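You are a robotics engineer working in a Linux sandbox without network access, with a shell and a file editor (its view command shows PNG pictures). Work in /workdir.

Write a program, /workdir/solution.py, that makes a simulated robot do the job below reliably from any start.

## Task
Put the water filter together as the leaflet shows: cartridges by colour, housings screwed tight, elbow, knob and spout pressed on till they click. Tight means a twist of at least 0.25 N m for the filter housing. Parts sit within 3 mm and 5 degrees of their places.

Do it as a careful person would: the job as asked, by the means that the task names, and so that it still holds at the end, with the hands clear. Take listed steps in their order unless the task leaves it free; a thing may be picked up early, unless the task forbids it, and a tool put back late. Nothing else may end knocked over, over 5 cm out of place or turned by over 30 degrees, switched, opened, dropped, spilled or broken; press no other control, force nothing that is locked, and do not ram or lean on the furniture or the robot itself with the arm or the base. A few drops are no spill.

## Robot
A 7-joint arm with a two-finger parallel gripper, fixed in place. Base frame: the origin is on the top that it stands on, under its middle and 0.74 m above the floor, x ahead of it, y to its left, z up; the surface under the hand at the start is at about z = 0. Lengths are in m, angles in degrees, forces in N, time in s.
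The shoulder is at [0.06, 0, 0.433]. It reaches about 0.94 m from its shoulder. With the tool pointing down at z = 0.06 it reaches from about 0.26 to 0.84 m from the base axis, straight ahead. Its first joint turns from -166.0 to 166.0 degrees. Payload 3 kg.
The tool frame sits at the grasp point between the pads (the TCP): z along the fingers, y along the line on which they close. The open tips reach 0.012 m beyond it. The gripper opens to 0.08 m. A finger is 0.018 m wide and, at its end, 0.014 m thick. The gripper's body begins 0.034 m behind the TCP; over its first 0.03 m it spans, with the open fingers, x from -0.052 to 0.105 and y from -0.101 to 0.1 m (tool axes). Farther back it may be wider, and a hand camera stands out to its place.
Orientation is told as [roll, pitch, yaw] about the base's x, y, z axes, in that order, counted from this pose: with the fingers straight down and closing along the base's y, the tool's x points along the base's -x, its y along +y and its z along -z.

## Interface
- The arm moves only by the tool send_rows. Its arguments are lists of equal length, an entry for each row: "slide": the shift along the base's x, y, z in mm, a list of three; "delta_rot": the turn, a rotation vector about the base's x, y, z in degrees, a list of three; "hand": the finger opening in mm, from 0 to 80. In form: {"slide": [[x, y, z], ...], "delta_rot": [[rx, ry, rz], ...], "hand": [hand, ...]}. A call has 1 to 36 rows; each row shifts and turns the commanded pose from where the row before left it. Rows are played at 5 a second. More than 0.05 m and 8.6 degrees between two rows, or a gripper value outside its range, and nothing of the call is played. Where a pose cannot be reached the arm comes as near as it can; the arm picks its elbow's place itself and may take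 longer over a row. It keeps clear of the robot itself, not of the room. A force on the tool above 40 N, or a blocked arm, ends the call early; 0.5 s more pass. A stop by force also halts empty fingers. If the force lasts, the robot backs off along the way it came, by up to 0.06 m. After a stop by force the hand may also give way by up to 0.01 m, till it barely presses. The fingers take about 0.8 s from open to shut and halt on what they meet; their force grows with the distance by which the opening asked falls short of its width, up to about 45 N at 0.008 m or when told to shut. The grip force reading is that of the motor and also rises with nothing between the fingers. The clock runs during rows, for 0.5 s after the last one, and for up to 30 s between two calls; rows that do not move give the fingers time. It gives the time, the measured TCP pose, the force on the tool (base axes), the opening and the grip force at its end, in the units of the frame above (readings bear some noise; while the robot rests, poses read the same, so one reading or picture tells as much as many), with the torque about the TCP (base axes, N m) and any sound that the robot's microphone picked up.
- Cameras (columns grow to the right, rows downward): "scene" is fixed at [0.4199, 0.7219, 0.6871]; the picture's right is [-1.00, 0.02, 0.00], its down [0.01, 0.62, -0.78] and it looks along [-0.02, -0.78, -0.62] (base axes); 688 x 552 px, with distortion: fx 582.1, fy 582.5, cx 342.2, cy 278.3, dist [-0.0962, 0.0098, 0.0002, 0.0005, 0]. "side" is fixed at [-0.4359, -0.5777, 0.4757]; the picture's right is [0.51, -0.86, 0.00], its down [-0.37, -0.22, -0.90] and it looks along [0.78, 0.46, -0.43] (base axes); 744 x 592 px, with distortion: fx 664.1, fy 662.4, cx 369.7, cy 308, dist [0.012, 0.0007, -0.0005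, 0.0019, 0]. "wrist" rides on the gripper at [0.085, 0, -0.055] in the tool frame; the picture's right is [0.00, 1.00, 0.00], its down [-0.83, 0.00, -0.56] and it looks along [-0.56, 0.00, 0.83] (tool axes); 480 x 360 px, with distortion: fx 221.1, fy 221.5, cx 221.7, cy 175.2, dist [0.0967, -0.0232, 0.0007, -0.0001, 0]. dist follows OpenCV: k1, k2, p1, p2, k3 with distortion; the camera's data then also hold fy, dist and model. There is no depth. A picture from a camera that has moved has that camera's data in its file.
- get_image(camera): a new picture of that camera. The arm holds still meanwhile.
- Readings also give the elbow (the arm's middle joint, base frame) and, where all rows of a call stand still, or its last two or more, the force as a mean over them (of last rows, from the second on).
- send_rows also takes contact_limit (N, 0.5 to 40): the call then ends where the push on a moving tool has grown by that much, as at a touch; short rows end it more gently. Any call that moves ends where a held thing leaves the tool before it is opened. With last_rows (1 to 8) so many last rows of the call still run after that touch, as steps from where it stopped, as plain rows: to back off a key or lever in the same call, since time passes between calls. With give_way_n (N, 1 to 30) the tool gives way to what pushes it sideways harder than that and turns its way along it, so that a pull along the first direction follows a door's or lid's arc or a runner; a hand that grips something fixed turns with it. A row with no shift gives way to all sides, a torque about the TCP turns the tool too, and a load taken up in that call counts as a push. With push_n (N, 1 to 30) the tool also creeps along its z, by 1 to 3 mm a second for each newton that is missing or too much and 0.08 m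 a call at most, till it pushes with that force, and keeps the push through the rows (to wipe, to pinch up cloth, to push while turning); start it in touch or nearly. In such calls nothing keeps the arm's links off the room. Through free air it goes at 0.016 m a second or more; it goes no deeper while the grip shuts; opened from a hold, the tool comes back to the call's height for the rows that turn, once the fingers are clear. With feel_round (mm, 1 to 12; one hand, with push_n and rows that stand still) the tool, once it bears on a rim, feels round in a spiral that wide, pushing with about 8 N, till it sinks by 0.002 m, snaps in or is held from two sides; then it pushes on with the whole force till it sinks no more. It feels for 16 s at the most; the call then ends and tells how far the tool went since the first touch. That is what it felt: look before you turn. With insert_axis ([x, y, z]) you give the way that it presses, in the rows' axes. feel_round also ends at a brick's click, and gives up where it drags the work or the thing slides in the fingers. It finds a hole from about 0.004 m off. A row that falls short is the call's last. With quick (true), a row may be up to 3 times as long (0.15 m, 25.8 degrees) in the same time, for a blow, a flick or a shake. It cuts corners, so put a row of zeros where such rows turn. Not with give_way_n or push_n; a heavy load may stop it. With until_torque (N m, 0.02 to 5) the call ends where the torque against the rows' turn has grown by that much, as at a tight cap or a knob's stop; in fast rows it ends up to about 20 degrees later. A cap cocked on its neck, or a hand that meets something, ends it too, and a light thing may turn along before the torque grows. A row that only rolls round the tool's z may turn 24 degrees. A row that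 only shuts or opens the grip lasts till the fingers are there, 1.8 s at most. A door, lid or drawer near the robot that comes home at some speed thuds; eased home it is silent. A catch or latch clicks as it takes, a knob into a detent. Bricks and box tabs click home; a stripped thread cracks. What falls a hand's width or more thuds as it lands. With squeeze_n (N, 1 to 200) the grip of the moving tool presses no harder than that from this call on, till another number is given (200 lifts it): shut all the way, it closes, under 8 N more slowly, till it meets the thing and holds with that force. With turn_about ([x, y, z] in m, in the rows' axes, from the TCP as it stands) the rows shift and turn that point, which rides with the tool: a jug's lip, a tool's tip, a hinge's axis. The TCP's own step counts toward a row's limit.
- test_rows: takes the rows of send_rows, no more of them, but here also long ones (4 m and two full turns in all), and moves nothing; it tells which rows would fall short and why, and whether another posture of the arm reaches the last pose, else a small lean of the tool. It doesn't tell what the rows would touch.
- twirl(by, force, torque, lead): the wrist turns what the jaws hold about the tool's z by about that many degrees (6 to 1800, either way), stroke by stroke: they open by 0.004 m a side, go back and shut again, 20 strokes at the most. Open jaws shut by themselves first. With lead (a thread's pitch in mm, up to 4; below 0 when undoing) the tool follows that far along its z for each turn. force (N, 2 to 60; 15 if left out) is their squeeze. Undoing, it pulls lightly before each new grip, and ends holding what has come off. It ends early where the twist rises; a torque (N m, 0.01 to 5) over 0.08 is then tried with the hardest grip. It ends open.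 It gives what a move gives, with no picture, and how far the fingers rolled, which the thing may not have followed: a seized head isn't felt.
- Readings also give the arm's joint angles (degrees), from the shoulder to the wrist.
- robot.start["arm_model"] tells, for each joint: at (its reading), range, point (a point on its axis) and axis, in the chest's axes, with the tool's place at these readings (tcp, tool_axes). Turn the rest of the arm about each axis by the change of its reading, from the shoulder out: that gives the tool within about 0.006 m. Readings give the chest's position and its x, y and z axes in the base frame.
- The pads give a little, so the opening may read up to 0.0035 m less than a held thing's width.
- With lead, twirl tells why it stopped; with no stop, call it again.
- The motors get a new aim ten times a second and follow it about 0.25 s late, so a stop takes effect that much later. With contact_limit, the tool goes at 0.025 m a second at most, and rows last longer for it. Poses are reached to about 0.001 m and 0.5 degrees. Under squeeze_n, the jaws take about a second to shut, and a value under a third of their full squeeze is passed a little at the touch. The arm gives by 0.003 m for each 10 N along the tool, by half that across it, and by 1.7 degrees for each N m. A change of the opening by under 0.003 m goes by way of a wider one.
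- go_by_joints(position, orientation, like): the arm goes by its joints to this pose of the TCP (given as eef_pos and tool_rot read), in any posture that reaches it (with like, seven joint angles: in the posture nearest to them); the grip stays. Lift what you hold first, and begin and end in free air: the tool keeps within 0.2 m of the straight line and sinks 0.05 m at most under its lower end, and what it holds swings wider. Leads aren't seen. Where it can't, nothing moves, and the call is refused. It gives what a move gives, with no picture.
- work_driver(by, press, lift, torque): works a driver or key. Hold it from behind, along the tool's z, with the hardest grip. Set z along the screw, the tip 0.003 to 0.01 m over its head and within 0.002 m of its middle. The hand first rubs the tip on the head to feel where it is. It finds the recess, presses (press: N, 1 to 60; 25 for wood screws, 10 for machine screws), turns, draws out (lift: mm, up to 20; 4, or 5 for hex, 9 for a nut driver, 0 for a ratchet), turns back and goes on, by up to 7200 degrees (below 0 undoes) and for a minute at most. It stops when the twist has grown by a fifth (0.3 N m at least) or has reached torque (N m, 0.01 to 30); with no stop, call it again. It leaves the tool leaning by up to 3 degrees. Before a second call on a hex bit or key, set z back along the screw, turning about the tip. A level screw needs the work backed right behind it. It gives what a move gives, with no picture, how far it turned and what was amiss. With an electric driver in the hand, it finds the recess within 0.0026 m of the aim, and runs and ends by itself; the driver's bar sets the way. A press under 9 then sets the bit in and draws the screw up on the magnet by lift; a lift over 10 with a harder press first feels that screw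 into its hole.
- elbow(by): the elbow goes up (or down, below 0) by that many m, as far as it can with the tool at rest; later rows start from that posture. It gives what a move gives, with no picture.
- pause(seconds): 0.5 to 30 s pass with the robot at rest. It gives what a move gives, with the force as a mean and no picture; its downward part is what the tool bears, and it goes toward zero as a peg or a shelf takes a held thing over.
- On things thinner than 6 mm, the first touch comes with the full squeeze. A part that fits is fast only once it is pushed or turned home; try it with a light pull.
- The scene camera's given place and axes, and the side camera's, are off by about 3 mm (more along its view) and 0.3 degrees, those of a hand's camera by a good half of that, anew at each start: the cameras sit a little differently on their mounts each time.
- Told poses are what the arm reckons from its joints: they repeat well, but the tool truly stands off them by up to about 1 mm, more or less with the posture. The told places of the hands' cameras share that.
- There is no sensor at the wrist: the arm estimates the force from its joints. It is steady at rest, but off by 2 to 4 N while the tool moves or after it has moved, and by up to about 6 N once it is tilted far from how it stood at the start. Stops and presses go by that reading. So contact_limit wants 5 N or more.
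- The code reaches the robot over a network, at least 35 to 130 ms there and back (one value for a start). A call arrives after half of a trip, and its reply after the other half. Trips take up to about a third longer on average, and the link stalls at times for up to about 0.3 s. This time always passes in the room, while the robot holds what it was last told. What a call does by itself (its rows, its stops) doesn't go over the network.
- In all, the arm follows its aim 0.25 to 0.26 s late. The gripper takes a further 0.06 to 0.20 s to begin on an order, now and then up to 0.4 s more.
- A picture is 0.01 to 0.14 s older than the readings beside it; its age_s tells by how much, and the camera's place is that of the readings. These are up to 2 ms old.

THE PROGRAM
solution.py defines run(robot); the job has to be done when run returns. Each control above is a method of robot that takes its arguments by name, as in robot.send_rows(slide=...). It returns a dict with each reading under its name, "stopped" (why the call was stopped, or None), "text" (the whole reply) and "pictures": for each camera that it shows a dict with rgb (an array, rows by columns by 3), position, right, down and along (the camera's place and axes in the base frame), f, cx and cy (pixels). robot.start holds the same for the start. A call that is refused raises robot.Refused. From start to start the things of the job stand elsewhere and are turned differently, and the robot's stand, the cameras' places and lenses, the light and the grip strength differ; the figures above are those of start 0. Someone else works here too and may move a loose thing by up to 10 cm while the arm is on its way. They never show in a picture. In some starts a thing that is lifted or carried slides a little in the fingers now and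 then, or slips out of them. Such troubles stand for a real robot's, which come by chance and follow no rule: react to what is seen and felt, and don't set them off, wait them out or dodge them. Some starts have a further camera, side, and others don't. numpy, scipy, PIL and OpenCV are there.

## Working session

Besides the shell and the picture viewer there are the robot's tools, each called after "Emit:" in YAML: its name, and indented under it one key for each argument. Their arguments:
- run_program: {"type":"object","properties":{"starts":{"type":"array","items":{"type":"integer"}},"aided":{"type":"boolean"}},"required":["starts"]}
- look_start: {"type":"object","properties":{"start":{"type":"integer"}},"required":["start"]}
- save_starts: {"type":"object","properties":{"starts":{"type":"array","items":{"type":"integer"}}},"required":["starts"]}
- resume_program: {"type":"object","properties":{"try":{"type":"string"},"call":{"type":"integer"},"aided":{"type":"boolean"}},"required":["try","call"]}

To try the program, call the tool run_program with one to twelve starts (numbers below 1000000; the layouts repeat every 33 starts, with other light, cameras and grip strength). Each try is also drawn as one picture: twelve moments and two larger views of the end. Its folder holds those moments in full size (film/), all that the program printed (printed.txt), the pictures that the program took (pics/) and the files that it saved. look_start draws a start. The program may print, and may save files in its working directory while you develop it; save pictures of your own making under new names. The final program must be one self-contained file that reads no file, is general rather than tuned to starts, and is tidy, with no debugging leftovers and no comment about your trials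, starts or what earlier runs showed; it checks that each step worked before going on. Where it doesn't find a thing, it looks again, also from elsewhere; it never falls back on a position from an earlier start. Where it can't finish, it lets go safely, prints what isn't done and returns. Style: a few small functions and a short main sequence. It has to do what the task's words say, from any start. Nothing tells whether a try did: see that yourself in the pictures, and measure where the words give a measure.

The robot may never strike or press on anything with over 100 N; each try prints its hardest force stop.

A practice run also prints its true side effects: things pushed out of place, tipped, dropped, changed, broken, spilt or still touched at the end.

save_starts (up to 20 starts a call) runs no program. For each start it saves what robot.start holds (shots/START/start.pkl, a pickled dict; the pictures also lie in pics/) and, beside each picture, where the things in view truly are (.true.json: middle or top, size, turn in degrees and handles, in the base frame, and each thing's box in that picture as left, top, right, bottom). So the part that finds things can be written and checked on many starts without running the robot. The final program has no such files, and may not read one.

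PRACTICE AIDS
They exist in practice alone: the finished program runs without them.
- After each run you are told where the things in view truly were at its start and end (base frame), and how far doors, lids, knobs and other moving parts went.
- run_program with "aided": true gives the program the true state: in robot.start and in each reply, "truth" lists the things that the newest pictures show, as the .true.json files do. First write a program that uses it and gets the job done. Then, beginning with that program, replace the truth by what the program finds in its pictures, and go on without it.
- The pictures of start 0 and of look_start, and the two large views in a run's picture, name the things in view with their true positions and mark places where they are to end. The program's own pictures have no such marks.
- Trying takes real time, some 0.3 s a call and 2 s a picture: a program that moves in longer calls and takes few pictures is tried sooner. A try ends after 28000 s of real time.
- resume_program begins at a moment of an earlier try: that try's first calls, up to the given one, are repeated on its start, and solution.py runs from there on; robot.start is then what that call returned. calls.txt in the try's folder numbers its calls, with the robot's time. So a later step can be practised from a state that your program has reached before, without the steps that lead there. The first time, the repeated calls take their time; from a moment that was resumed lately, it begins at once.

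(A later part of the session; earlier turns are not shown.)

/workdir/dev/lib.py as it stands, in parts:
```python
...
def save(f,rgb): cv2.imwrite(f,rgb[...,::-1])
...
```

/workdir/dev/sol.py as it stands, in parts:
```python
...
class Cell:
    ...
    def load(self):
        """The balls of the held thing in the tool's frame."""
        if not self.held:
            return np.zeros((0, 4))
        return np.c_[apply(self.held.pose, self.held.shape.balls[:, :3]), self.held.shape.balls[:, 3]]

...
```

```bash
cd /workdir; sed -n 826,1020p solution.py
```

```text
    return best


# ------------------------------------------------------------------ moving

class Arm:
    """The robot's controls in mm, with its latest readings."""

    def __init__(self, robot):
        self.robot, self.opening, self.mount, self.clicks = robot, 80, np.eye(4), 0
        self.read(robot.start)

    def read(self, reply):
        self.tool = shift(np.array(reply["eef_pos"]) * 1000)
        self.tool[:3, :3] = Rotation.from_euler("xyz", reply["tool_rot"], degrees=True).as_matrix() * (-1, 1, -1)
        self.joints, self.width = np.array(reply["joint angles"]), reply["gripper_width"] * 1000
        self.push, self.stopped, self.text = reply["contact_force"][2], reply["stopped"], reply["text"]
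        self.clicks += ("snap" in self.text) - ("pop" in self.text)
        self.rolled = reply.get("fingers rolled", 0)

    def call(self, control, **arguments):
        try:
            self.read(getattr(self.robot, control)(**arguments))
        except self.robot.Refused as refusal:
            raise Trouble(f"{control} was refused: {refusal}") from None

    def as_rows(self, steps):
        steps = np.array(steps, float)
        return dict(slide=steps[:, :3].tolist(), delta_rot=steps[:, 3:].tolist(), hand=[float(self.opening)] * len(steps))

    def rows_through(self, poses):
        return self.as_rows([difference(a, b) for a, b in zip([self.tool, *poses], poses)])

    def grip(self, opening):
        if opening != self.opening:
            self.opening = opening
            self.nudge((0, 0, 0))
            if self.stopped:
                self.nudge((0, 0, 0))

    def nudge(self, vector):
        self.call("send_rows", **self.as_rows([(*vector, 0, 0, 0)]))

    def slide(self, goal, pace=20, **limits):
        """Goes straight to the goal, by the pace in each row."""
        way = difference(self.tool, goal)
        count = int(np.clip(np.ceil(max(length(way[:3]) / pace, length(way[3:]) / 6)), 1, 36))
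        self.call("send_rows", **self.as_rows([way / count] * count), **limits)

    def glide(self, goal, pace=20):
        """As slide, where nothing should be in the way."""
        for _ in range(2):
            self.slide(goal, pace)
            if self.stopped:
                raise Trouble(f"the hand was stopped: {self.stopped}")
            if length(place_of(self.tool - goal)) < 3.5:
                return
        raise Trouble("the hand fell short")

    def can_pass(self, poses):
        return "every row is in reach" in self.robot.test_rows(**self.rows_through(poses))["text"]

    def hop(self, goal):
        """Goes straight by the joints, in short stages; where the robot refuses one, the tool is led along that way."""
        count = int(np.ceil((np.abs(goal - self.joints) * (1, 1, 1, 1, 1, 1, .3)).max() / 45 - .02))
        for joints in np.linspace(self.joints, goal, count + 1)[1:]:
            tools = forearm_and_tool(np.linspace(self.joints, joints, 31))[1]
            angles = Rotation.from_matrix(tools[-1, :3, :3] * (-1, 1, -1)).as_euler("xyz", degrees=True)
            try:
                self.call("go_by_joints", position=(place_of(tools[-1]) / 1000).tolist(), orientation=angles.tolist(), like=joints.tolist())
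            except Trouble:
                self.call("send_rows", **self.rows_through(tools[1:]))
            if self.stopped or length(place_of(self.tool - tools[-1])) > 15:
                raise Trouble(f"the arm was stopped: {self.stopped}")

    def view(self):
        return View(self.robot.get_image(camera="wrist")["pictures"]["wrist"], self.tool, self.width, self.mount)


class Cell:
    """What stands where, and the arm's moves and looks among it."""

    def __init__(self, robot):
        self.arm = Arm(robot)
        self.room = [Thing(STAND, np.eye(4)), Thing(COLUMN, np.eye(4))]
        self.base = self.mat = self.held = None     # the held thing's pose is told in the tool's frame
        self.loose, self.fitted = [], []            # the fitted things' poses are told in the base's frame
        self.focus = None                           # the thing being worked on, where it last stood
        self.surveyed, self.fence = False, None     # the fence's lines enclose all that was found
        self.tried, self.balked = [], []            # tool poses of this attempt at a step, and of its failed attempts
        self.taken, self.glimpses = None, []        # the held thing's pose when it was taken, and the views of it since
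        self.upset = set()                          # kinds of which a part has fallen or was found lying

    def things(self, *but):
        fitted = [Thing(thing.kind, self.base.pose @ thing.pose) for thing in self.fitted]
        return [thing for thing in (*self.room, self.mat, self.base, *self.loose, *fitted) if thing and thing not in but]

    def is_on_base(self, thing):
        x, y, _ = place_of(inverse(self.base.pose), thing.middle)
        return abs(x) < 190 and abs(y) < 72 and apply(thing.pose, thing.shape.rims)[:, 2].min() > 24

    def misses(self, kind):
        return sum(thing.kind is kind for thing in (*self.fitted, *self.loose, self.held) if thing) < kind.count

    def take(self, thing, grip):
        """The closing pads have centred the thing; in the other ways it sits as the hand met it."""
        miss = difference(np.eye(4), inverse(self.arm.tool) @ thing.pose @ grip)
        self.taken, self.glimpses = twist(miss * (1, 0, 1, 0, 1, 1)) @ inverse(grip), []
        self.held = Thing(thing.kind, self.taken)
        if thing is self.base:
            self.base = None
        else:
            self.loose.remove(thing)

    def holds(self):
        """Whether a thing is still between the fingers. One that has slipped out is looked for below them, or on its seat."""
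        if self.held and self.arm.width < 2:
            thing, (kind, seat) = self.leave(), STEPS[len(self.fitted)]
            self.upset.add(thing.kind)
            over_seat = thing.kind is kind and self.is_on_base(thing)
            thing.pose = raised(self.base.pose @ seat, kind.drop) if over_seat else raised(thing.pose, -place_of(thing.pose)[2])
        return bool(self.held)

    def in_hand(self):
        return [Thing(self.held.kind, self.arm.tool @ self.held.pose)] if self.held else []

    def leave(self):
        thing, self.held = self.in_hand()[0], None
        if thing.kind is BASE:
            self.base = thing
        else:
            self.loose.append(thing)
        self.focus = thing
        return thing

    def load(self):
        """The balls of the held thing in the tool's frame."""
        if not self.held:
            return np.zeros((0, 4))
        return np.c_[apply(self.held.pose, self.held.shape.balls[:, :3]), self.held.shape.balls[:, 3]]

    def hand(self, opening=0):
        """The balls of the hand, of all that its fingers may sweep, and of its load."""
        openings = [self.arm.width] if self.held else np.linspace(0, max(opening, self.arm.width), 3)
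        return np.vstack([*map(finger_balls, openings), HAND_BALLS, self.load()])

    def reluctance(self, tools):
        """A cost for each tool pose that is like one which has failed before."""
        return sum(20 * (np.abs((tools - balked) * (1, 1, 1, .003)).max((1, 2)) < .3) for balked in self.balked)

    def travel(self, goal):
        try:
            for joints in route(self.arm.joints, goal, self.hand(), self.things(), 200 if self.held else 900):
                self.arm.hop(joints)
        except Trouble:
            self.balked.append(forearm_and_tool(goal)[1])
            raise

    def view_from(self, joints):
        self.travel(joints)
        if not self.held:
            self.arm.grip(80)
        return self.arm.view()

    def look_at(self, point, distance, earlier=()):
        """A view of the point from about that far, from another side than the earlier views."""
        yaw, slant, far = grid(np.arange(0, 360, 20), (-10, 12, 25, 38, 52), np.array([1, 1.3, 1.7, 2.2]) * distance).T
        cameras = shift(point) @ turn(Z, yaw) @ withdrawn(turn(Y, 180 - slant), far)
        tools, eyes = cameras @ inverse(CAMERA), place_of(cameras)
        things, unknown = self.things(), 180 * any(kind.tall and self.misses(kind) for kind in PARTS)
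        cost, joints = postures(tools[:, None])
        joints = np.nan_to_num(joints[:, 0])
        cost += crowding(tools, self.hand(80), things, 20, 15) + crowding(tools, self.hand(80), [], 10, 5, unknown) + arm_crowding(joints, things)
        cost += np.abs(joints - self.arm.joints).max(1) / 70 + 6 * far / distance + ((slant - 30) / 20) ** 2 + self.reluctance(tools)
        blockers = [thing for thing in things if thing.shape.distance(apply(inverse(thing.pose), [point]))[0] > 3]
        for spot in point + circle(12, (0, 120, 240)) + 5 * Z:
            cost += 4 * hidden(np.tile(spot, (len(eyes), 1)), eyes, blockers)
        for view in earlier:
            cost += 8 * np.exp(-(length(unit(eyes - point) - unit(place_of(view.pose) - point)) / .45) ** 2)
        if cost.min() > BLOCKED:
            raise Trouble("there is no place to look from")
        return self.view_from(joints[cost.argmin()])

    def inspect(self, points, distance=210):
        views = []
        for point in points:
            views.append(self.look_at(point, distance, views))
        return views


# --------------------------------------------------------------- surveying

EVERYWHERE = SHOULDER * FLAT, 960
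```

```bash
cd /workdir; sed -n 1160,1700p solution.py
```

```text
# ---------------------------------------------------------------- handling

HEADROOM = 12
FEELING = np.array(sorted(grid(span(4, 1), span(1.8, .9), [0]), key=lambda offset: length(offset * (1, 2.2, 0))))


def cheapest(cell, tools, opening, things, *carrying, handicap=0):
    """The cost, the index and the end postures of the easiest of the tool poses."""
    cost, ends = effort(tools, opening, things, *carrying)
    cost += cell.reluctance(tools) + handicap
    return cost.min(), cost.argmin(), ends[cost.argmin()]


def go_near(cell, tool, joints, path):
    """Takes the posture from which the work at the tool pose begins, and makes sure that the arm can follow the path."""
    cell.tried.append(tool)
    cell.travel(joints)
    if not cell.arm.can_pass(path):
        raise Trouble("the arm can't reach in this way")


def ease_to(cell, tool):
    """The last stretch, which ends at a touch."""
    cell.arm.slide(tool, 4, contact_limit=10)
    if length(place_of(cell.arm.tool - tool)) > 2.5:
        raise Trouble("something is in the fingers' way")


def lift_of(thing):
    """How far a thing has to rise to come free. One that stands higher than on the mat is in a holder or a seat."""
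    return HEADROOM + thing.kind.depth * (place_of(thing.pose)[2] > (9 if lean(thing.pose) < 20 else 25))


def turnings(kind, pose):
    """The poses that come to the same for this kind of thing."""
    return pose @ turn(Z, SPINS if kind.round else [0])


def rough_grips(thing):
    """Grips from above round the whole of a lying part, whichever way it points."""
    rims, found = apply(thing.pose, thing.shape.rims), []
    middle = place_of(thing.pose, thing.shape.middle * Z)
    for frame in shift((*middle[:2], rims[:, 2].min() + 3)) @ turn(Z, range(0, 360, 15)):
        along, across, _ = apply(inverse(frame), rims).T
        across = across[np.abs(along) < 10]
        found += [(inverse(thing.pose) @ frame @ poses, width, 40) for poses, width, _
                  in grips(np.ptp(across), Y * (across.min() + across.max()) / 2, 0, span(60, 20), above=True) if width < 69]
    return found


def plan_grip(cell, thing, goals, choices=None):
    """The grip that best suits both the thing's place and one of the goals, if any does.

    It gives the tool's pose on the thing, the width and the posture to begin from.
    """
    kind, things, least, plan = thing.kind, cell.things(thing), BLOCKED, None
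    for poses, width, handicap in choices or kind.grips:
        if handicap + ((180 - lean(thing.pose @ poses).max()) / 45) ** 2 < least:
            cost, k, ends = cheapest(cell, thing.pose @ poses, width + 11, things, lift_of(thing), kind.shape.balls, inverse(poses))
            if cost + handicap < least:
                cost += cheapest(cell, goals @ poses[k], width + kind.slack, things, kind.depth + HEADROOM, kind.shape.balls, inverse(poses[k]))[0]
            if cost + handicap < least:
                least, plan = cost + handicap, (poses[k], width, ends[0])
    return plan


def is_peg(cell, thing, width):
    """The two ends of a fallen stopper look alike, but a light grip tells the thinner peg from the cap."""
    if thing.kind is not STOPPER or STOPPER not in cell.upset or width > 14:
        return False
    cell.arm.grip(12)
    return cell.arm.width < 13.05


def pick(cell, thing, plan, views, leeway=0):
    """Takes up a thing, which the views show, in the planned grip. One that proves to be upside down is left where it is.

    The leeway is the share by which the grip's width may differ from the planned one.
    """
    if not plan:
        raise Trouble(f"there is no way to grip the {thing.kind.name}")
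    arm, others, (grip, width, joints) = cell.arm, cell.things(thing), plan
    arm.grip(width + 11)
    tool = thing.pose @ grip
    go_near(cell, tool, joints, [tool, *way_out(tool, lift_of(thing))])
    thing.pose = refine(thing.shape, thing.pose, [*views, arm.view()], (1.5, 1.5, .3, .3, .3, 1), others=others)
    arm.glide(withdrawn(thing.pose @ grip, 25))
    if match(thing.shape, thing.pose[None], [arm.view()], others)[0] < .1:
        raise Trouble(f"the {thing.kind.name} is not where it was")
    ease_to(cell, thing.pose @ grip)
    if is_peg(cell, thing, width):
        thing.pose = thing.pose @ STOPPER_TURNED
        arm.grip(width + 11)
        arm.glide(withdrawn(arm.tool, 85))
        return
    arm.grip(0)
    if abs(arm.width - width) > max(2.5, leeway * width):
        arm.grip(width + 11)
        raise Trouble(f"the grip missed the {thing.kind.name}")
    cell.take(thing, grip)
    if thing.kind is not BASE:
        for pose in way_out(arm.tool, lift_of(thing))[1::2]:
            arm.glide(pose, 12)


def level_axes(tool):
    """Upright axes at the tool, with y along the line on which its fingers close."""
    return shift(place_of(tool)) @ turn(Z, heading(tool[:3, 1]) - 90)


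def refit_held(cell, view):
    """Finds from the latest views how the held thing sits between the fingers, where it may have slid down or swung."""
    if cell.held.kind is SPOUT and cell.glimpses:
        return
    view.told = inverse(view.tool) @ view.told
    cell.glimpses = [*cell.glimpses[-2:], view]
    shape, axes = cell.held.shape, inverse(view.tool) @ level_axes(view.tool)
    slips = grid([0], [0], np.arange(-22, 5), [0], span(20, 1), [0])
    poses = axes @ twist(slips) @ inverse(axes) @ cell.taken
    pose = poses[np.argmax(match(shape, poses, cell.glimpses) - np.minimum(length(slips), 13) / 60)]
    cell.held.pose = refine(shape, pose, cell.glimpses, (.5, .5, 1, .5, .7, 1), axes)


def carry(cell, goals):
    """Brings the held thing near the easiest of the goals, and gives that goal."""
    kind, rise = cell.held.kind, cell.held.kind.depth + HEADROOM
    tools = goals @ inverse(cell.held.pose)
    cost, k, ends = cheapest(cell, tools, cell.arm.width + kind.slack, cell.things(), rise, kind.shape.balls, cell.held.pose)
    if cost >= BLOCKED:
        raise Trouble(f"the {kind.name} can't be set down in this grip")
    go_near(cell, tools[k], ends[1], [raised(tools[k], rise), tools[k], withdrawn(tools[k], 85)])
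    return goals[k]


def shortfall(cell, goal):
    """The way from the held thing's foot to the goal."""
    return place_of(goal - cell.arm.tool @ cell.held.pose)


def true_up(cell, goal, beside):
    """Chrome shows poorly how far the spout has swung, so its peg is swung to a known place: beside its socket, touching it."""
    arm = cell.arm
    for behind, height in (beside + 15, 35), (beside + 15, 8), (beside - 8, 8):
        arm.slide(goal @ shift((-behind, 0, height)) @ inverse(cell.held.pose), 3, contact_limit=12)
        if arm.stopped:
            raise Trouble("something is in the spout's way")
    poses = turn(Y, span(10, .1)) @ cell.held.pose
    cell.held.pose = poses[np.abs(place_of(inverse(goal) @ arm.tool @ poses, 9 * Z)[:, 0] + beside).argmin()]
    for behind in beside + 5, 0:
        arm.glide(goal @ shift((-behind, 0, 35)) @ inverse(cell.held.pose), 8)


def descend(cell, goal, rim, force, pace):
    """Lowers the held thing from above a rim to the goal or to a touch, and tells how far it stays above the goal."""
    arm = cell.arm
    arm.glide(raised(goal @ inverse(cell.held.pose), rim + 7))
    for height, step in [(rim + 3, 2), *[(20, 5), (7, 3)] * bool(rim > 30), (-1, pace)]:
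        arm.slide(shift(shortfall(cell, raised(goal, height))) @ arm.tool, step, contact_limit=force)
        if arm.stopped:
            break
    return -shortfall(cell, goal)[2]


def press(arm, clicks):
    """Pushes the held part down till it has clicked once more and is home, eases off, and tells whether it has clicked."""
    for _ in range(14):
        if arm.push < (27 if arm.clicks == clicks else 8):
            arm.nudge(-1.2 * Z)
    arm.nudge(max(arm.push - 9, 0) / 3.3 * Z)
    return arm.clicks > clicks


def lower(cell, aim, to_click=False):
    """Slides the held thing into the place that aim gives.

    Where it lands on a rim it feels round for the hole, most of all along the line on which it may have swung.
    """
    arm, kind = cell.arm, cell.held.kind
    rim, clicks = kind.depth, arm.clicks
    arm.glide(raised(aim() @ inverse(cell.held.pose), rim + HEADROOM))
    for count, force, pace in (1, 8, 2), (7, 10, 1.3), (17, 12, 1.3):
        goal = aim()
        if kind is SPOUT:
            true_up(cell, goal, 18 if to_click else 16.2)
        for offset in FEELING[:count] * kind.play:
            height = descend(cell, shift(level_axes(arm.tool)[:3, :3] @ offset) @ goal, rim, force, pace)
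            if height < np.clip(kind.depth / 2, 6, 24) and (not to_click or press(arm, clicks)):
                cell.held.pose = inverse(arm.tool) @ raised(arm.tool @ cell.held.pose, -height * (height > 6))
                return
            rim = max(height, kind.depth * to_click)
            arm.glide(raised(arm.tool, rim - height + HEADROOM))
    raise Trouble(f"the {kind.name} does not go in")


def let_go(cell):
    arm = cell.arm
    arm.grip(arm.width + cell.held.kind.slack)
    thing = cell.leave()
    arm.glide(withdrawn(arm.tool, 85))
    return thing


def set_down(cell, goals):
    def aim():
        refit_held(cell, cell.arm.view())
        return raised(goal, -2)

    goal = carry(cell, goals)
    lower(cell, aim)
    return let_go(cell)


def set_in(cell, seat):
    """Brings the held part to its seat on the base, steering by the pictures, and leaves it there."""
    def aim():
        view = cell.arm.view()
        refit_base(cell, [view])
        refit_held(cell, view)
        return cell.base.pose @ seat

    kind, clicks = cell.held.kind, cell.arm.clicks
    seat = inverse(cell.base.pose) @ carry(cell, turnings(kind, raised(cell.base.pose @ seat, kind.drop)))
    lower(cell, aim, kind.clicks)
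    thing = let_go(cell)
    if kind.clicks and cell.arm.clicks == clicks:
        raise Trouble(f"the {kind.name} has come off again")
    return thing


def hover_over(cell, poses, opening, *but, handicap=0):
    """Brings the open hand to just above the easiest of some poses on the base, and gives that pose."""
    cell.arm.grip(opening)
    cost, k, ends = cheapest(cell, cell.base.pose @ poses, opening, cell.things(*but), handicap=handicap)
    if cost >= BLOCKED:
        raise Trouble("there is no room to work over the base")
    tool = cell.base.pose @ poses[k]
    go_near(cell, tool, ends[0], [tool])
    refit_base(cell, [cell.arm.view()])
    cell.arm.glide(withdrawn(cell.base.pose @ poses[k], 25))
    return cell.base.pose @ poses[k]


# ----------------------------------------------------------------- the job

TRIES = 7
FAILURES = Trouble, ValueError, IndexError      # the last two come where the pictures leave nothing to compute with
THREAD_PITCH, THREAD_END = 2.5, 36.5
FOOTPRINT = grid(span(175, 14), span(58, 14.5), [11], [0])
HAND_ROOM = np.array([(x, 14, 230, 120) for x in BOSSES] + [(x, 14, 170, 110) for x in (-230, 210)])


def awkwardness(cell, poses):
    """How ill each of the poses would suit the base while it is worked on."""
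    far = length(apply(poses, [(x, 14, 0) for x in (-150, 150, *BOSSES)])[..., :2] - SHOULDER[:2])
    near = np.maximum((320, 320, 350, 350, 350) - far, 0) / (25, 25, 12, 12, 12)
    return (near ** 2 + (np.maximum(far - 680, 0) / 40) ** 2).sum(1) + crowding(poses, HAND_ROOM, cell.room, -60, 25)


def is_fenced(cell, points):
    """Whether the points lie among the places where the job's things were found, and so on free table."""
    return (points[..., :2] @ cell.fence[:, :2].T + cell.fence[:, 2]).max(-1) < 25


def lifted_way(cell, move):
    """The poses through which the base is carried, as high as the stand's overhang allows, and last where it stands."""
    way = cell.base.pose @ twist(np.linspace(0, move, 8))
    top = np.vstack([FOOTPRINT + (0, 0, 22, 0), BASE.shape.balls])
    lift = next((lift for lift in (40, 30, 22) if gaps(raised(way, lift), top, cell.room, -100).min() > -3), 15)
    return np.concatenate([raised(way, lift), way[-1:]])


def in_the_way(cell, way):
    return [thing for thing in cell.things(cell.base) if gaps(way, FOOTPRINT, [thing], -100).min() < 8]


def better_place(cell):
    """The way to a handier pose for the base, if that is worth the while; few loose parts may stand in it."""
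    here = cell.base.pose
    moves = grid(span(210, 15), span(210, 15), [0], [0], [0], span(45, 7.5))
    moves = moves[is_fenced(cell, apply(here @ twist(moves), grid((-175, 175), (-58, 58), [0]))).all(1)]
    poses = here @ twist(moves)
    cost = awkwardness(cell, poses) + length(moves * (1, 1, 1, 1, 1, 3)) / 80 + 2
    best, least = None, awkwardness(cell, here[None])[0]
    for k in np.argsort(cost):
        if cost[k] < least:
            way = lifted_way(cell, moves[k])
            met = in_the_way(cell, way)
            cost[k] += sum(8 if thing.kind.tumbles else BLOCKED for thing in met)
            cost[k] += crowding(poses[k], FOOTPRINT, cell.things(cell.base, *met), 7, 12, -100)
            if cost[k] < least:
                best, least = way, cost[k]
    return best


def free_spot(cell, thing, reserved=()):
    """A handy place on the table, near the thing and well clear of all others."""
    places = grid(span(700, 20), span(700, 20), [0])
    spots, others = shift(places[is_fenced(cell, places)]), [*cell.things(thing), *reserved]
    cost = (((length((place_of(spots) - SHOULDER)[:, :2]) - 470) / 90) ** 2 + length(place_of(spots) - thing.middle) / 150
            + 3 * crowding(spots, np.array([(0, 0, 10, 40)]), others, 0, 25, -100)
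            + 2 * crowding(spots, np.array([(0, 0, 110, 60)]), others, 0, 40, -100))
    return spots[cost.argmin()]


def locate(cell, thing):
    """Brings a loose part's pose up to date; gives the views of it."""
    cell.focus = thing
    found, views = scrutinise(cell, thing)
    if not is_likely(found) or found.kind is not thing.kind:
        raise Trouble(f"the {thing.kind.name} is not where it was")
    if lean(found.pose) > 20:
        cell.upset.add(thing.kind)
    upside_down = thing.kind is STOPPER and lean(thing.pose) > 90 > lean(found.pose)
    thing.pose = found.pose @ STOPPER_TURNED if upside_down else found.pose
    return views


def layings(thing, spot):
    """Sets of poses in which a part may be left on a spot, each with the grips to choose from.

    They run from upright to ever more tipped, then come as it lies but turned, and last anyhow.
    """
    for tip in range(0, 20 if thing.kind.tall else max(int(lean(thing.pose)) - 25, 1), 15):
        spins = turn(Z, SPINS[::3])[:, None] @ turn(Y, tip) if tip else np.eye(4)
        poses = (spins @ turn(Z, SPINS) @ shift(-thing.shape.middle * Z)).reshape(-1, 4, 4)
        yield spot @ raised(poses, 3 - apply(poses, thing.shape.rims)[..., 2].min(1)), thing.kind.grips
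    lying = shift(-thing.middle * FLAT) @ raised(thing.pose, 3 - apply(thing.pose, thing.shape.rims)[:, 2].min())
    turned = spot @ turn(Z, span(20, 20) - 80) @ lying
    yield turned, thing.kind.grips
    yield turned, rough_grips(thing)
    yield spot @ turn(Z, SPINS) @ lying, rough_grips(thing)


def reposition(cell, thing, views, reserved=()):
    """Moves a part to a free spot, and leaves it there as nearly upright as the hand can turn it."""
    for goals, choices in layings(thing, free_spot(cell, thing, reserved)):
        if plan := plan_grip(cell, thing, goals, choices):
            break
    pick(cell, thing, plan, views, leeway=.3)
    return set_down(cell, goals) if cell.held else thing


def follow_base(cell):
    refit_base(cell, cell.inspect(apply(cell.base.pose, [(-120, -30, 40), (120, -30, 40)])), moved=True)


def make_room(cell):
    """Moves the base, if it stands too near to the robot to be worked on."""
    arm, way = cell.arm, better_place(cell)
    if way is None:
        return
    for thing in in_the_way(cell, way):
        locate(cell, reposition(cell, thing, locate(cell, thing), [Thing(BASE, raised(pose, -place_of(pose)[2])) for pose in way]))
    cell.focus, cell.surveyed = cell.base, False
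    views = cell.inspect([cell.base.middle])
    refit_base(cell, views)
    choices = [grip for grip in BASE.grips if gaps(grip[0], HAND_BALLS, [Thing(BASE, np.eye(4))]).min() > 2]
    pick(cell, cell.base, plan_grip(cell, cell.base, way[-1:], choices), views)
    for pose in way[0], way[-2], raised(way[-1], 8):
        arm.glide(pose @ inverse(cell.held.pose), 10)
    arm.slide(raised(arm.tool, -10), 2)
    let_go(cell)
    cell.base.pose = way[-1]
    follow_base(cell)
    cell.focus, cell.surveyed = None, True


def fetch(cell, thing, views, goals):
    """Takes up a part for one of the goals; as long as no grip serves both ends, it is repositioned."""
    for _ in range(6):
        plan = plan_grip(cell, thing, goals)
        if plan or not thing.kind.tumbles:
            pick(cell, thing, plan, views)
        else:
            thing = reposition(cell, thing, views)
        if cell.held:
            return
        views = locate(cell, thing)
    raise Trouble(f"the {thing.kind.name} can't be turned the right way up")


def off_seat(cell, thing, seat):
    return inverse(cell.base.pose @ seat) @ thing.pose


def is_seated(cell, thing, seat):
    """Parts can't sink into their seats, so heights below them count less. Those of seals and housings show poorly."""
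    off = off_seat(cell, thing, seat)
    x, y, z = place_of(off)
    height = (max(z, 0) + min(z + 3, 0)) / (2 if thing.kind in (SEAL, HOUSING) else 1)
    return length(np.array([x, y, height])) < 2.8 and lean(off) < 5


def points_right(cell, thing, seat):
    """Whether a part that has clicked home is turned as the leaflet shows."""
    views, angles = cell.inspect([thing.middle] * 2), span(180, 2)
    refit_base(cell, views)
    scores = likeness(thing.kind, cell.base.pose @ seat @ turn(Z, angles), views, cell.things(thing))
    return scores[np.abs(angles) < 5].max() > scores.max() - .05


def coax_seal(cell, seal, seat):
    """Centres a seal that hangs on its boss between the closing fingers, and then pushes it down with their tips."""
    arm, off = cell.arm, off_seat(cell, seal, seat)
    downhill = heading(off[:2, 2] + place_of(off)[:2] / 50)
    poses = seat @ shift(place_of(off) * FLAT / 2 + 19 * Z) @ turn(Z, downhill + SPINS) @ DOWN
    opening = min(62 + length(place_of(off)[:2]), 80)
    tool = raised(hover_over(cell, poses, opening, seal, handicap=40 * np.cos(np.radians(SPINS)) ** 2), -5.5)
    arm.slide(tool, 4, contact_limit=10)
    tool[:2, 3] = place_of(cell.base.pose @ seat)[:2]
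    arm.opening = 56
    arm.slide(tool, .7)
    arm.grip(62)
    arm.glide(raised(tool, 23))
    for opening, height in (38, 16), (49, 2):
        arm.grip(opening)
        arm.slide(raised(tool, height), 2, contact_limit=10)
        arm.nudge(3 * Z)
    arm.glide(raised(tool, 85))
    seal.pose = cell.base.pose @ seat


def choose(cell, kind, seat, goals):
    """The part of this kind that is at the seat already, or else the nearest one that can be gripped."""
    things = sorted((thing for thing in cell.loose if thing.kind is kind), key=lambda thing: length(thing.middle - SHOULDER))
    if not things:
        raise Trouble(f"no {kind.name} was found")
    at_seat = (thing for thing in things if length(place_of(off_seat(cell, thing, seat))) < 35)
    in_reach = (thing for thing in things if len(things) > 1 and plan_grip(cell, thing, goals))
    return next(chain(at_seat, in_reach, things))


def fit(cell, kind, seat):
    """Puts a part of this kind on its seat and sees that it sits there."""
    goals = turnings(kind, raised(cell.base.pose @ seat, kind.drop))
    thing = choose(cell, kind, seat, goals)
    views = locate(cell, thing)
    hanging = kind is SEAL and length(place_of(off_seat(cell, thing, seat))) < 25
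    if kind.clicks or not (hanging or is_seated(cell, thing, seat)):
        fetch(cell, thing, views, goals)
        thing = set_in(cell, seat)
        if not kind.clicks:
            locate(cell, thing)
    for _ in range(3):
        if kind is SEAL and not is_seated(cell, thing, seat):
            coax_seal(cell, thing, seat)
            locate(cell, thing)
    if not (points_right if kind.clicks else is_seated)(cell, thing, seat):
        raise Trouble(f"the {kind.name} does not sit right")
    cell.loose.remove(thing)
    cell.fitted.append(Thing(kind, seat.copy()))
    cell.focus = None


def tighten(cell):
    """Screws the last housing down till it resists, which must not come before the end of its thread."""
    arm, housing = cell.arm, cell.fitted[-1]
    ease_to(cell, hover_over(cell, raised(housing.pose, 107) @ turn(Z, SPINS) @ DOWN, 63))
    start = place_of(arm.tool)
    for _ in range(3):
        arm.call("twirl", by=1500, force=30, torque=.42, lead=2.7)
        housing.pose[2, 3] = max(housing.pose[2, 3] - arm.rolled * THREAD_PITCH / 360, THREAD_END)
        resists = "rose to the torque" in arm.text
        if arm.stopped or resists:
            break
    arm.opening = 63
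    arm.nudge((0, 0, 0))
    cell.base.pose = shift((place_of(arm.tool) - start) * FLAT) @ cell.base.pose
    arm.glide(withdrawn(arm.tool, 85))
    follow_base(cell)
    if not resists or housing.pose[2, 3] > THREAD_END + 2:
        raise Trouble("the housing is not tight")


def parking(cell):
    """The poses in which the held part can be left: where it came from, unless it was taken off the base."""
    kind, origin = cell.held.kind, cell.focus
    if kind is SPOUT:
        return cell.mat.pose @ shift(SPOUT_HOLDER) @ turn(Z, SPINS)
    if cell.is_on_base(origin):
        return free_spot(cell, origin) @ shift(3 * Z) @ turn(Z, SPINS)
    return turnings(kind, origin.pose)


def put_down(cell):
    """Lowers the held thing onto whatever is below it."""
    cell.arm.slide(raised(cell.arm.tool, -place_of(cell.arm.tool)[2]), 4, contact_limit=8)
    let_go(cell)


def back_off(cell):
    """Brings the hand out into the open, and puts away what it still holds."""
    arm = cell.arm
    arm.nudge((0, 0, 0))
    if cell.holds() and cell.held.kind is BASE:
        put_down(cell)
    ways = raised(arm.tool, np.arange(0, cell.held.kind.depth + 40, 4)) if cell.held else withdrawn(arm.tool, np.arange(0, 88, 4))
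    arm.slide(ways[np.minimum(gaps(ways, cell.hand(), cell.things()).min(1), 35).argmax()], 5, contact_limit=12)
    if cell.holds():
        set_down(cell, parking(cell))


def give_up(cell):
    """Empties the hand, if need be on the spot."""
    with suppress(*FAILURES):
        back_off(cell)
    with suppress(*FAILURES):
        if cell.holds():
            put_down(cell)


def achieve(cell, step, *arguments):
    """Does a step. After a failure it looks for the part again, and if need be surveys the whole table."""
    cell.tried, cell.balked = [], []
    for attempt in range(TRIES):
        try:
            if attempt:
                back_off(cell)
            if attempt and cell.focus and cell.surveyed:
                find_again(cell, cell.focus)
            if attempt == 3 or not cell.surveyed or attempt and any(map(cell.misses, PARTS)):
                survey(cell)
            return step(cell, *arguments)
        except FAILURES as trouble:
            print(f"Attempt {attempt + 1}: {trouble}.")
            cell.tried, cell.balked = [], cell.balked + cell.tried
    raise Trouble("too many attempts have failed")


def run(robot):
    cell = Cell(robot)
    try:
        achieve(cell, make_room)
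        for kind, seat in STEPS:
            achieve(cell, fit, kind, seat)
            if kind is HOUSING:
                achieve(cell, tighten)
        print("The filter is put together.")
    except Trouble as trouble:
        print(f"Stopped, as {trouble}. Not fitted:", ", ".join(kind.name for kind, _ in STEPS[len(cell.fitted):]))
        give_up(cell)
```

```bash
cd /workdir; ls runs | tail -14; D=$(ls -d runs/030_start178); ls $D; cat $D/printed.txt; sed -n '690,800p' $D/calls.txt
```

```text
029_start169
029_start170
030_start171
030_start172
030_start173
030_start174
030_start175
030_start176
030_start177
030_start178
030_start179
030_start180
030_start193
030_start201
calls.txt
film
film.png
pics
printed.txt
solution.py
Attempt 1: something is in the spout's way.
Attempt 2: something is in the spout's way.
Attempt 3: something is in the spout's way.
Attempt 4: something is in the spout's way.
Attempt 5: something is in the spout's way.
Attempt 6: the hand was stopped: stopped in row 1: the held thing left the tool; the commanded pose is now the measured one.
Attempt 7: no spout was found.
Stopped, as too many attempts have failed. Not fitted: spout
690 1237.4 s get_image
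691 1240.1 s send_rows
692 1244.5 s go_by_joints
693 1244.6 s test_rows
694 1244.7 s get_image
695 1246.1 s send_rows
696 1246.2 s get_image
697 1248.2 s send_rows
698 1249.4 s send_rows
699 1250.2 s send_rows
700 1252.2 s send_rows
701 1254.7 s go_by_joints
702 1256.7 s go_by_joints
703 1258.8 s go_by_joints
704 1261.5 s go_by_joints
705 1263.0 s go_by_joints
706 1263.1 s test_rows
707 1263.2 s get_image
708 1265.4 s send_rows
709 1265.5 s get_image
710 1266.4 s send_rows
711 1267.6 s send_rows
712 1270.0 s send_rows
713 1270.8 s send_rows
714 1271.6 s send_rows
715 1272.4 s send_rows
716 1273.2 s send_rows
717 1275.1 s send_rows
718 1276.7 s send_rows
719 1278.8 s go_by_joints
720 1280.0 s send_rows
721 1280.1 s get_image
722 1284.1 s go_by_joints
723 1285.7 s go_by_joints
724 1285.8 s get_image
725 1288.5 s go_by_joints
726 1290.5 s go_by_joints
727 1292.3 s go_by_joints
728 1292.4 s get_image
729 1296.3 s go_by_joints
730 1296.4 s get_image
731 1298.2 s send_rows
732 1301.1 s go_by_joints
733 1301.2 s test_rows
734 1301.2 s get_image
735 1302.7 s send_rows
736 1302.8 s get_image
737 1304.8 s send_rows
738 1306.0 s send_rows
739 1307.2 s send_rows
740 1309.0 s send_rows
741 1312.1 s go_by_joints
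742 1314.2 s go_by_joints
743 1315.6 s go_by_joints
744 1315.7 s test_rows
745 1315.8 s get_image
746 1317.3 s send_rows
747 1317.4 s get_image
748 1320.5 s send_rows
749 1321.7 s send_rows
750 1322.5 s send_rows
751 1323.9 s send_rows
752 1326.8 s go_by_joints
753 1328.8 s go_by_joints
754 1328.9 s test_rows
755 1329.0 s get_image
756 1330.4 s send_rows
757 1330.5 s get_image
758 1333.3 s send_rows
759 1334.5 s send_rows
760 1335.3 s send_rows
761 1336.7 s send_rows
762 1338.4 s go_by_joints
763 1338.5 s test_rows
764 1338.6 s get_image
765 1340.0 s send_rows
766 1340.1 s get_image
767 1342.9 s send_rows
768 1344.1 s send_rows
769 1344.9 s send_rows
770 1346.3 s send_rows
771 1348.9 s go_by_joints
772 1349.0 s test_rows
773 1349.1 s get_image
774 1350.5 s send_rows
775 1350.6 s get_image
776 1353.4 s send_rows
777 1354.7 s send_rows
778 1355.5 s send_rows
779 1356.9 s send_rows
780 1360.0 s go_by_joints
781 1360.0 s test_rows
782 1360.1 s get_image
783 1361.6 s send_rows
784 1361.7 s get_image
785 1364.5 s send_rows
786 1365.8 s send_rows
787 1366.6 s send_rows
788 1368.0 s send_rows
789 1371.5 s go_by_joints
790 1371.5 s test_rows
791 1371.6 s get_image
792 1372.5 s send_rows
793 1373.2 s send_rows
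794 1374.0 s send_rows
795 1375.6 s go_by_joints
796 1377.0 s send_rows
797 1377.1 s get_image
798 1380.9 s go_by_joints
799 1381.0 s get_image
800 1383.2 s go_by_joints
```

```bash
cd /workdir; D=runs/030_start178; ls $D/pics | grep png | wc -l; ls $D/pics | grep png | tail -90 | tr '\n' ' '; grep -c get_image $D/calls.txt; awk '/get_image/{n++; if ($1>=720 && $1<=800) print n, $0}' $D/calls.txt; sed -n 255,343p solution.py
```

```text
246
677_wrist.png 681_wrist.png 683_wrist.png 691_wrist.png 693_wrist.png 702_wrist.png 705_wrist.png 709_wrist.png 711_wrist.png 720_wrist.png 722_wrist.png 735_wrist.png 738_wrist.png 742_wrist.png 744_wrist.png 749_wrist.png 751_wrist.png 762_wrist.png 764_wrist.png 776_wrist.png 779_wrist.png 783_wrist.png 785_wrist.png 789_wrist.png 791_wrist.png 801_wrist.png 803_wrist.png 811_wrist.png 813_wrist.png 820_wrist.png 822_wrist.png 829_wrist.png 831_wrist.png 838_wrist.png 840_wrist.png 847_wrist.png 853_wrist.png 855_wrist.png 860_wrist.png 862_wrist.png 864_wrist.png 867_wrist.png 869_wrist.png 871_wrist.png 873_wrist.png 875_wrist.png 877_wrist.png 879_wrist.png 881_wrist.png 883_wrist.png 885_wrist.png 887_wrist.png 889_wrist.png 891_wrist.png 893_wrist.png 895_wrist.png 897_wrist.png 899_wrist.png 901_wrist.png 903_wrist.png 906_wrist.png 909_wrist.png 913_wrist.png 916_wrist.png 919_wrist.png 925_wrist.png 927_wrist.png 929_wrist.png 932_wrist.png 934_wrist.png 936_wrist.png 938_wrist.png 940_wrist.png 945_wrist.png 947_wrist.png 950_wrist.png 952_wrist.png 955_wrist.png 959_wrist.png 962_wrist.png 969_wrist.png 971_wrist.png 973_wrist.png 976_wrist.png 978_wrist.png 980_wrist.png 982_wrist.png 984_wrist.png 988_wrist.png 990_wrist.png 243
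173 721 1280.1 s get_image
174 724 1285.8 s get_image
175 728 1292.4 s get_image
176 730 1296.4 s get_image
177 734 1301.2 s get_image
178 736 1302.8 s get_image
179 745 1315.8 s get_image
180 747 1317.4 s get_image
181 755 1329.0 s get_image
182 757 1330.5 s get_image
183 764 1338.6 s get_image
184 766 1340.1 s get_image
185 773 1349.1 s get_image
186 775 1350.6 s get_image
187 782 1360.1 s get_image
188 784 1361.7 s get_image
189 791 1371.6 s get_image
190 797 1377.1 s get_image
191 799 1381.0 s get_image
def grips(width, point, spins=None, pitches=PITCHES, aside=0, above=False, handicap=0, back=3):
    """Sets of tool poses that hold a part alike, each with the width that it reads and its handicap.

    The pads' middle is at the point, or with above their lowest corner.
    """
    found = []
    for spin, pitch in product([SPINS] if spins is None else np.reshape(spins, (-1, 1)), pitches):
        rise = above * 9.3 * (np.cos(np.radians(pitch)) + abs(np.sin(np.radians(pitch))))
        found.append((shift(point) @ turn(Z, spin) @ shift((0, aside, rise)) @ withdrawn(turn(Y, 180 + pitch), back), width, handicap))
    return found


def seal_grips(low, handicap, fineness=1):
    """Grips across a seal's wall, from either side. Finer steps find the narrow ways to one that lies in a tight spot."""
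    return [(turn(Z, spin) @ poses, width, handicap) for side, spin in product((1, -1), np.arange(fineness) * 10 / fineness)
            for poses, width, _ in grips(4.6, (0, 0, low), None, span(55, 5 / fineness), side * SEAL_RADIUS, above=True)]


def cartridge(name, colour):
    return Kind(name + " cartridge", Shape([post(20, 0, 96), disc(6.8, 96), disc(6.8, -.1)]), colour, (14, 88), (20, 96),
                [(0, 90)], grips(39.5, (0, 0, 78)), depth=16)


BASE = Kind("base", Shape(
    [solid for x in BOSSES for solid in (post(22.7, 32, 47.2, x, 14), post(6.3, 47.2, 62.6, x, 14), disc(6.2, 32, x - 30.6, -38))]
    + [post(12, 32, 53.5, -150, 12), disc(6.5, 53.5, -150, 12), post(12, 32, 53.2, 150, 20), disc(6.5, 53.2, 150, 20),
       post(12.9, 32, 36, 150, -34), post(3.8, 36, 47.4, 150, -34)], boxes=[((-175, -58, 0), (175, 58, 33))]),
    ring=(22.7, 47.2), round=False,
    grips=[grip for spin in range(0, 360, 15)
           for grip in grips(45.6, (0, 14, 34.7), spin, span(40, 10), above=True, handicap=15 * abs(np.sin(np.radians(spin))))])
MAT = Kind("mat", Shape(
    [solid for x, y, top in ((72.4, -90, 20.4), (72.4, 0, 20.4), (72.4, 90, 20.4), (128.4, -90, 27))
     for solid in (post(10.2, 8, top, x, y), disc(6.6, top, x, y))] + [post(10.2, 8, 32, 128.1, 105.2)],
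    lines=bent(0, [(-41.3, -134.6, 8), (158.3, -134.6, 8), (158.3, 134.6, 8), (-41.3, 134.6, 8), (-41.3, -134.6, 8)]),
    boxes=[((-41.3, -134.6, 0), (158.3, 134.6, 8))]
    + [((-33, y + rail - 7.5, 8), (33, y + rail + 7.5, 16)) for y in (-90, 0, 90) for rail in (-21, 21)]), round=False)
SEAL = Kind("seal", Shape(glass=bent(2.25, circle(SEAL_RADIUS, np.arange(0, 361, 15)) + 2.25 * Z)), BLACK, (SEAL_RADIUS, 2),
            (28.5, 2.25), floors=(16, 8, 0), count=3, drop=19.5, slack=4.5,
            grips=seal_grips(-3, 0) + seal_grips(.5, 25) + seal_grips(.5, 40, 3))
CARTRIDGES = cartridge("white", WHITE), cartridge("black", BLACK), cartridge("orange", ORANGE)
STOPPER = Kind("stopper", Shape([post(6.4, .3, 10.4), post(15.9, 10.4, 12.9), post(6.8, 12.9, 23.4)]), BLUE, (9, 13), None, [(0, 45), (0, 90)],
               grips(13.4, (0, 0, 14.5), above=True) + grips(31.6, (0, 0, 11.5), None, ALL_ROUND, handicap=30, back=7),
               holders=[(72.4, y, 10) for y in (-90, 0, 90)], count=3, depth=10)
HOUSING = Kind("housing", Shape([disc(28.7, 20), disc(23.3, 20), disc(24.7, 127)], tubes=[post(29, 0, 20)], glass=[post(25.7, 20, 127)]),
               WHITE, (27, 20), (23.3, 20), [(0, 91.5)], grips(51.6, (0, 0, 110)), count=3, depth=116)
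SCREEN = Kind("screen", Shape([post(10.7, 16.6, 19.5), post(6.2, 19.5, 28.3), disc(2.9, 28.3), disc(4, .4)], tubes=[post(6, 1.6, 16.6)]),
              YELLOW, (4, 21), None, [(0, 71), (0, 114)], grips(12, (0, 0, 20.7), above=True) + grips(20.8, (0, 0, 18), None, ALL_ROUND, handicap=30, back=7),
              holders=[(128.4, -90, 10.4)], depth=16, play=1.5)
ELBOW = Kind("elbow", Shape([post(16, 0, 33), disc(14.2, 35.6), disc(12.4, -.1), (7.1, (29.8, 0, 28.2), (34, 0, 28.2))],
                             tubes=[(7, (16, 0, 28.2), (29.8, 0, 28.2))]),
             WHITE, (9, 18), (15, 34.5), [(75, 90), (-75, 90), (70, 135), (-70, 135), (0, 180)],
             grips(49.3, (9, 0, 27), (90, -90)) + grips(31.6, (0, 0, 24), (0, 15, -15, 180, 165, -165))
             + [grip for spin, side in ((30, 1), (-30, 1), (150, -1), (-150, -1)) for pitch in PITCHES
                for grip in grips(31.6, (0, 0, 24), spin, [pitch], handicap=25 * (side * pitch > 25))]
             + [grip for spin, side in ((105, 1), (-105, 1), (75, -1), (-75, -1))
                for grip in grips(31.6, (0, 0, 11), spin, side * np.arange(50, 91, 5), handicap=30)]
             + grips(49.3, (9, 0, 22), (90, -90), ALL_ROUND[15:-14], handicap=30, back=6),
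             blot=(BLUE, 1, (32, 0, 28)), round=False, depth=21, clicks=True)
KNOB = Kind("knob", Shape([post(13.4, 0, 19.8), disc(4.4, -.1)]), BLUE, (7, 11), None, [(0, 90), (0, 180)],
            grips(27, (0, 0, 4), above=True) + grips(27, (0, 0, 10), None, ALL_ROUND, handicap=15, back=7), depth=12, clicks=True)
ARCH = [(37 - 37 * np.cos(angle), 0, 132.5 + 37 * np.sin(angle)) for angle in np.linspace(0, np.pi, 13)]
SPOUT = Kind("spout", Shape([post(9.2, 19.4, 40.8), disc(5.9, .8)], tubes=[post(6, 0, 19.4), *bent(4.7, [(0, 0, 41), *ARCH, (74, 0, 122)])]),
             halo=Shape(glass=bent(7.7, [(0, 0, 50), *ARCH, (74, 0, 122)])),
             grips=grips(9.3, (1, 0, 142), 0, span(50, 5)) + grips(9.3, (1, 0, 142), 180, span(50, 5), handicap=8),
             round=False, depth=18, play=1.5, clicks=True)
LEAFLET = Kind("leaflet", Shape(lines=bent(0, [(0, -210, 200), (0, -210, 0), (0, 210, 0), (0, 210, 200)]),
                                boxes=[((0, -212, -20), (130, 212, 302))]))
WALL = Kind("wall", Shape(lines=bent(0, [(x, 0, 0) for x in span(600, 200)]), boxes=[((-2000, 0, -50), (2000, 300, 2000))]))
STAND = Kind("stand", Shape([post(110, 0, 70), post(35, 100, 1200, -160, 170)], boxes=[((-210, -133, 62), (159, 228, 109))]))
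COLUMN = Kind("robot", Shape([post(92, 100, 300, 60), post(145, 300, 520, 60)], boxes=[((-95, -95, 100), (60, 95, 240))]))
PARTS = SPOUT, SEAL, *CARTRIDGES[::-1], HOUSING, STOPPER, KNOB, SCREEN, ELBOW

# The leaflet's steps, each with the pose of its part on the base.
STEPS = [*((SEAL, shift((x, 14, 32))) for x in BOSSES),
         *((kind, shift((x, 14, 48))) for kind, x in zip(CARTRIDGES, BOSSES)),
         *((STOPPER, shift((x, 14, 133.5))) for x in BOSSES),
         *((HOUSING, shift((x, 14, 44))) for x in BOSSES),
         (SCREEN, shift((-150, 12, 37.5))),
         (ELBOW, shift((-150, 12, 45)) @ turn(Z, 90)),
         (KNOB, shift((150, -34, 35.5))),
         (SPOUT, shift((150, 20, 36)) @ turn(Z, -90))]
SPOUT_HOLDER = 128.1, 105.2, 13.5
STOPPER_TURNED = shift(23.7 * Z) @ turn(X, 180)


# ------------------------------------------------------------------ seeing

FINGER_CORNERS = np.array([(x, y, z) for x in (-11, 11) for y, z in ((-1, 13.5), (16, 13.5), (31, -15), (31, -50), (3, -50))])
```

```bash
cd /workdir; cat > dev/q60.py <<'E'
import sys,glob,json,numpy as np
from PIL import Image,ImageDraw
D=sys.argv[1]; a,b=int(sys.argv[2]),int(sys.argv[3])
fs=sorted(glob.glob(D+'/pics/*_wrist.png'),key=lambda f:int(f.split('/')[-1].split('_')[0]))[1:]
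calls=[l.split()[0] for l in open(D+'/calls.txt') if 'get_image' in l]
sel=[(c,f) for c,f in zip(calls,fs) if a<=int(c)<=b]
W=4; H=(len(sel)+W-1)//W
im=Image.new('RGB',(480*W,360*H))
for i,(c,f) in enumerate(sel):
    p=Image.open(f).convert('RGB'); ImageDraw.Draw(p).text((5,5),c,fill=(255,0,0)); im.paste(p,(480*(i%W),360*(i//W)))
    j=json.load(open(f[:-4]+'.json')); print(c,f.split('/')[-1],{k:np.round(j[k],3).tolist() for k in ('position','along') if k in j})
im.save('tmp/a.png')
E
python3 dev/q60.py runs/030_start178 734 791; cat dev/x4.py; cat dev/mk.py
```

```text
734 789_wrist.png {'position': [0.231, -0.356, 0.309], 'along': [0.331, 0.323, -0.886]}
736 791_wrist.png {'position': [0.227, -0.362, 0.249], 'along': [0.324, 0.32, -0.89]}
745 801_wrist.png {'position': [0.316, 0.076, 0.342], 'along': [0.32, 0.373, -0.871]}
747 803_wrist.png {'position': [0.311, 0.071, 0.272], 'along': [0.337, 0.398, -0.853]}
755 811_wrist.png {'position': [0.231, -0.25, 0.318], 'along': [0.306, -0.428, -0.85]}
757 813_wrist.png {'position': [0.229, -0.246, 0.246], 'along': [0.306, -0.428, -0.85]}
764 820_wrist.png {'position': [0.255, -0.238, 0.318], 'along': [0.141, -0.501, -0.854]}
766 822_wrist.png {'position': [0.254, -0.234, 0.245], 'along': [0.144, -0.508, -0.849]}
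773 829_wrist.png {'position': [0.201, -0.293, 0.318], 'along': [0.505, -0.134, -0.852]}
775 831_wrist.png {'position': [0.197, -0.293, 0.245], 'along': [0.506, -0.129, -0.853]}
782 838_wrist.png {'position': [0.282, -0.235, 0.317], 'along': [-0.034, -0.523, -0.852]}
784 840_wrist.png {'position': [0.283, -0.232, 0.245], 'along': [-0.038, -0.523, -0.852]}
791 847_wrist.png {'position': [0.198, -0.321, 0.318], 'along': [0.52, 0.051, -0.853]}
# screen repeats, then spout true-up trials
cell=S.Cell(R); st.most=10
S.achieve(cell,S.make_room)
cell.fitted=[S.Thing(k,s.copy()) for k,s in S.STEPS[:12]]
kind,seat=S.STEPS[12]
for rep in range(4):
    goals=S.turnings(kind,cell.base.pose@seat)
    thing=S.choose(cell,kind,seat,goals); views=S.locate(cell,thing)
    S.fetch(cell,thing,views,goals); S.set_in(cell,seat)
S.achieve(cell,S.fit,kind,seat)
S.achieve(cell,S.fit,*S.STEPS[13]); S.achieve(cell,S.fit,*S.STEPS[14])
tu=S.true_up; done=[]
def trial(cell,goal,beside,S=S,st=st,tu=tu,done=done):
    tu(cell,goal,beside)
    if done: return
    done.append(1)
    for d in (0,1.5,-1.5,2.5,-2.5):
        arm=cell.arm; g=goal@S.shift((d,0,12))
        h=S.descend(cell,g,6,8,2); off=S.place_of(S.inverse(goal)@arm.tool@cell.held.pose)
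        st.log('PECK',d,'height %.1f'%(h+12),'off %.1f %.1f'%tuple(off[:2]))
        arm.glide(S.raised(arm.tool,22))
        if d!=-2.5:
            cell.held.pose=S.turn(S.Y,0)@cell.held.pose
            b=beside
            for behind,height in (b+8,35),(b+8,8),(b-4.5,8): arm.slide(goal@S.shift((-behind,0,height))@S.inverse(cell.held.pose),3,contact_limit=12)
            poses=S.turn(S.Y,S.span(10,.1))@cell.held.pose
            cell.held.pose=poses[S.np.abs(S.place_of(S.inverse(goal)@arm.tool@poses,9*S.Z)[:,0]+b).argmin()]
            for behind in b+5,0: arm.glide(goal@S.shift((-behind,0,35))@S.inverse(cell.held.pose),8)
S.true_up=trial
S.achieve(cell,S.fit,*S.STEPS[15])
print('done')
"""builds /workdir/solution.py: mk.py [dev BODYFILE | final]"""
import sys,glob
src=''.join(open(f).read() for f in sorted(glob.glob('/workdir/src/?_*.py')))
if sys.argv[1]=='final': open('/workdir/solution.py','w').write(src)
else:
    body=open(sys.argv[2]).read() if len(sys.argv)>2 else 'S.run(R)'
    open('/workdir/solution.py','w').write(open('/workdir/dev/rec.py').read()+f'''
SRC={src!r}
def run(robot):
    S=load(SRC); R,st=wrap(S,robot)
    try: exec({body!r},dict(S.__dict__,S=S,R=R,st=st,robot=robot,pickle=pickle))
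    except Exception as e: st.log(traceback.format_exc()); print('crash',repr(e)[:100])
    st.log('real time %.0f cpu %.0f'%(time.time()-st.t0,time.process_time()))
''')
```

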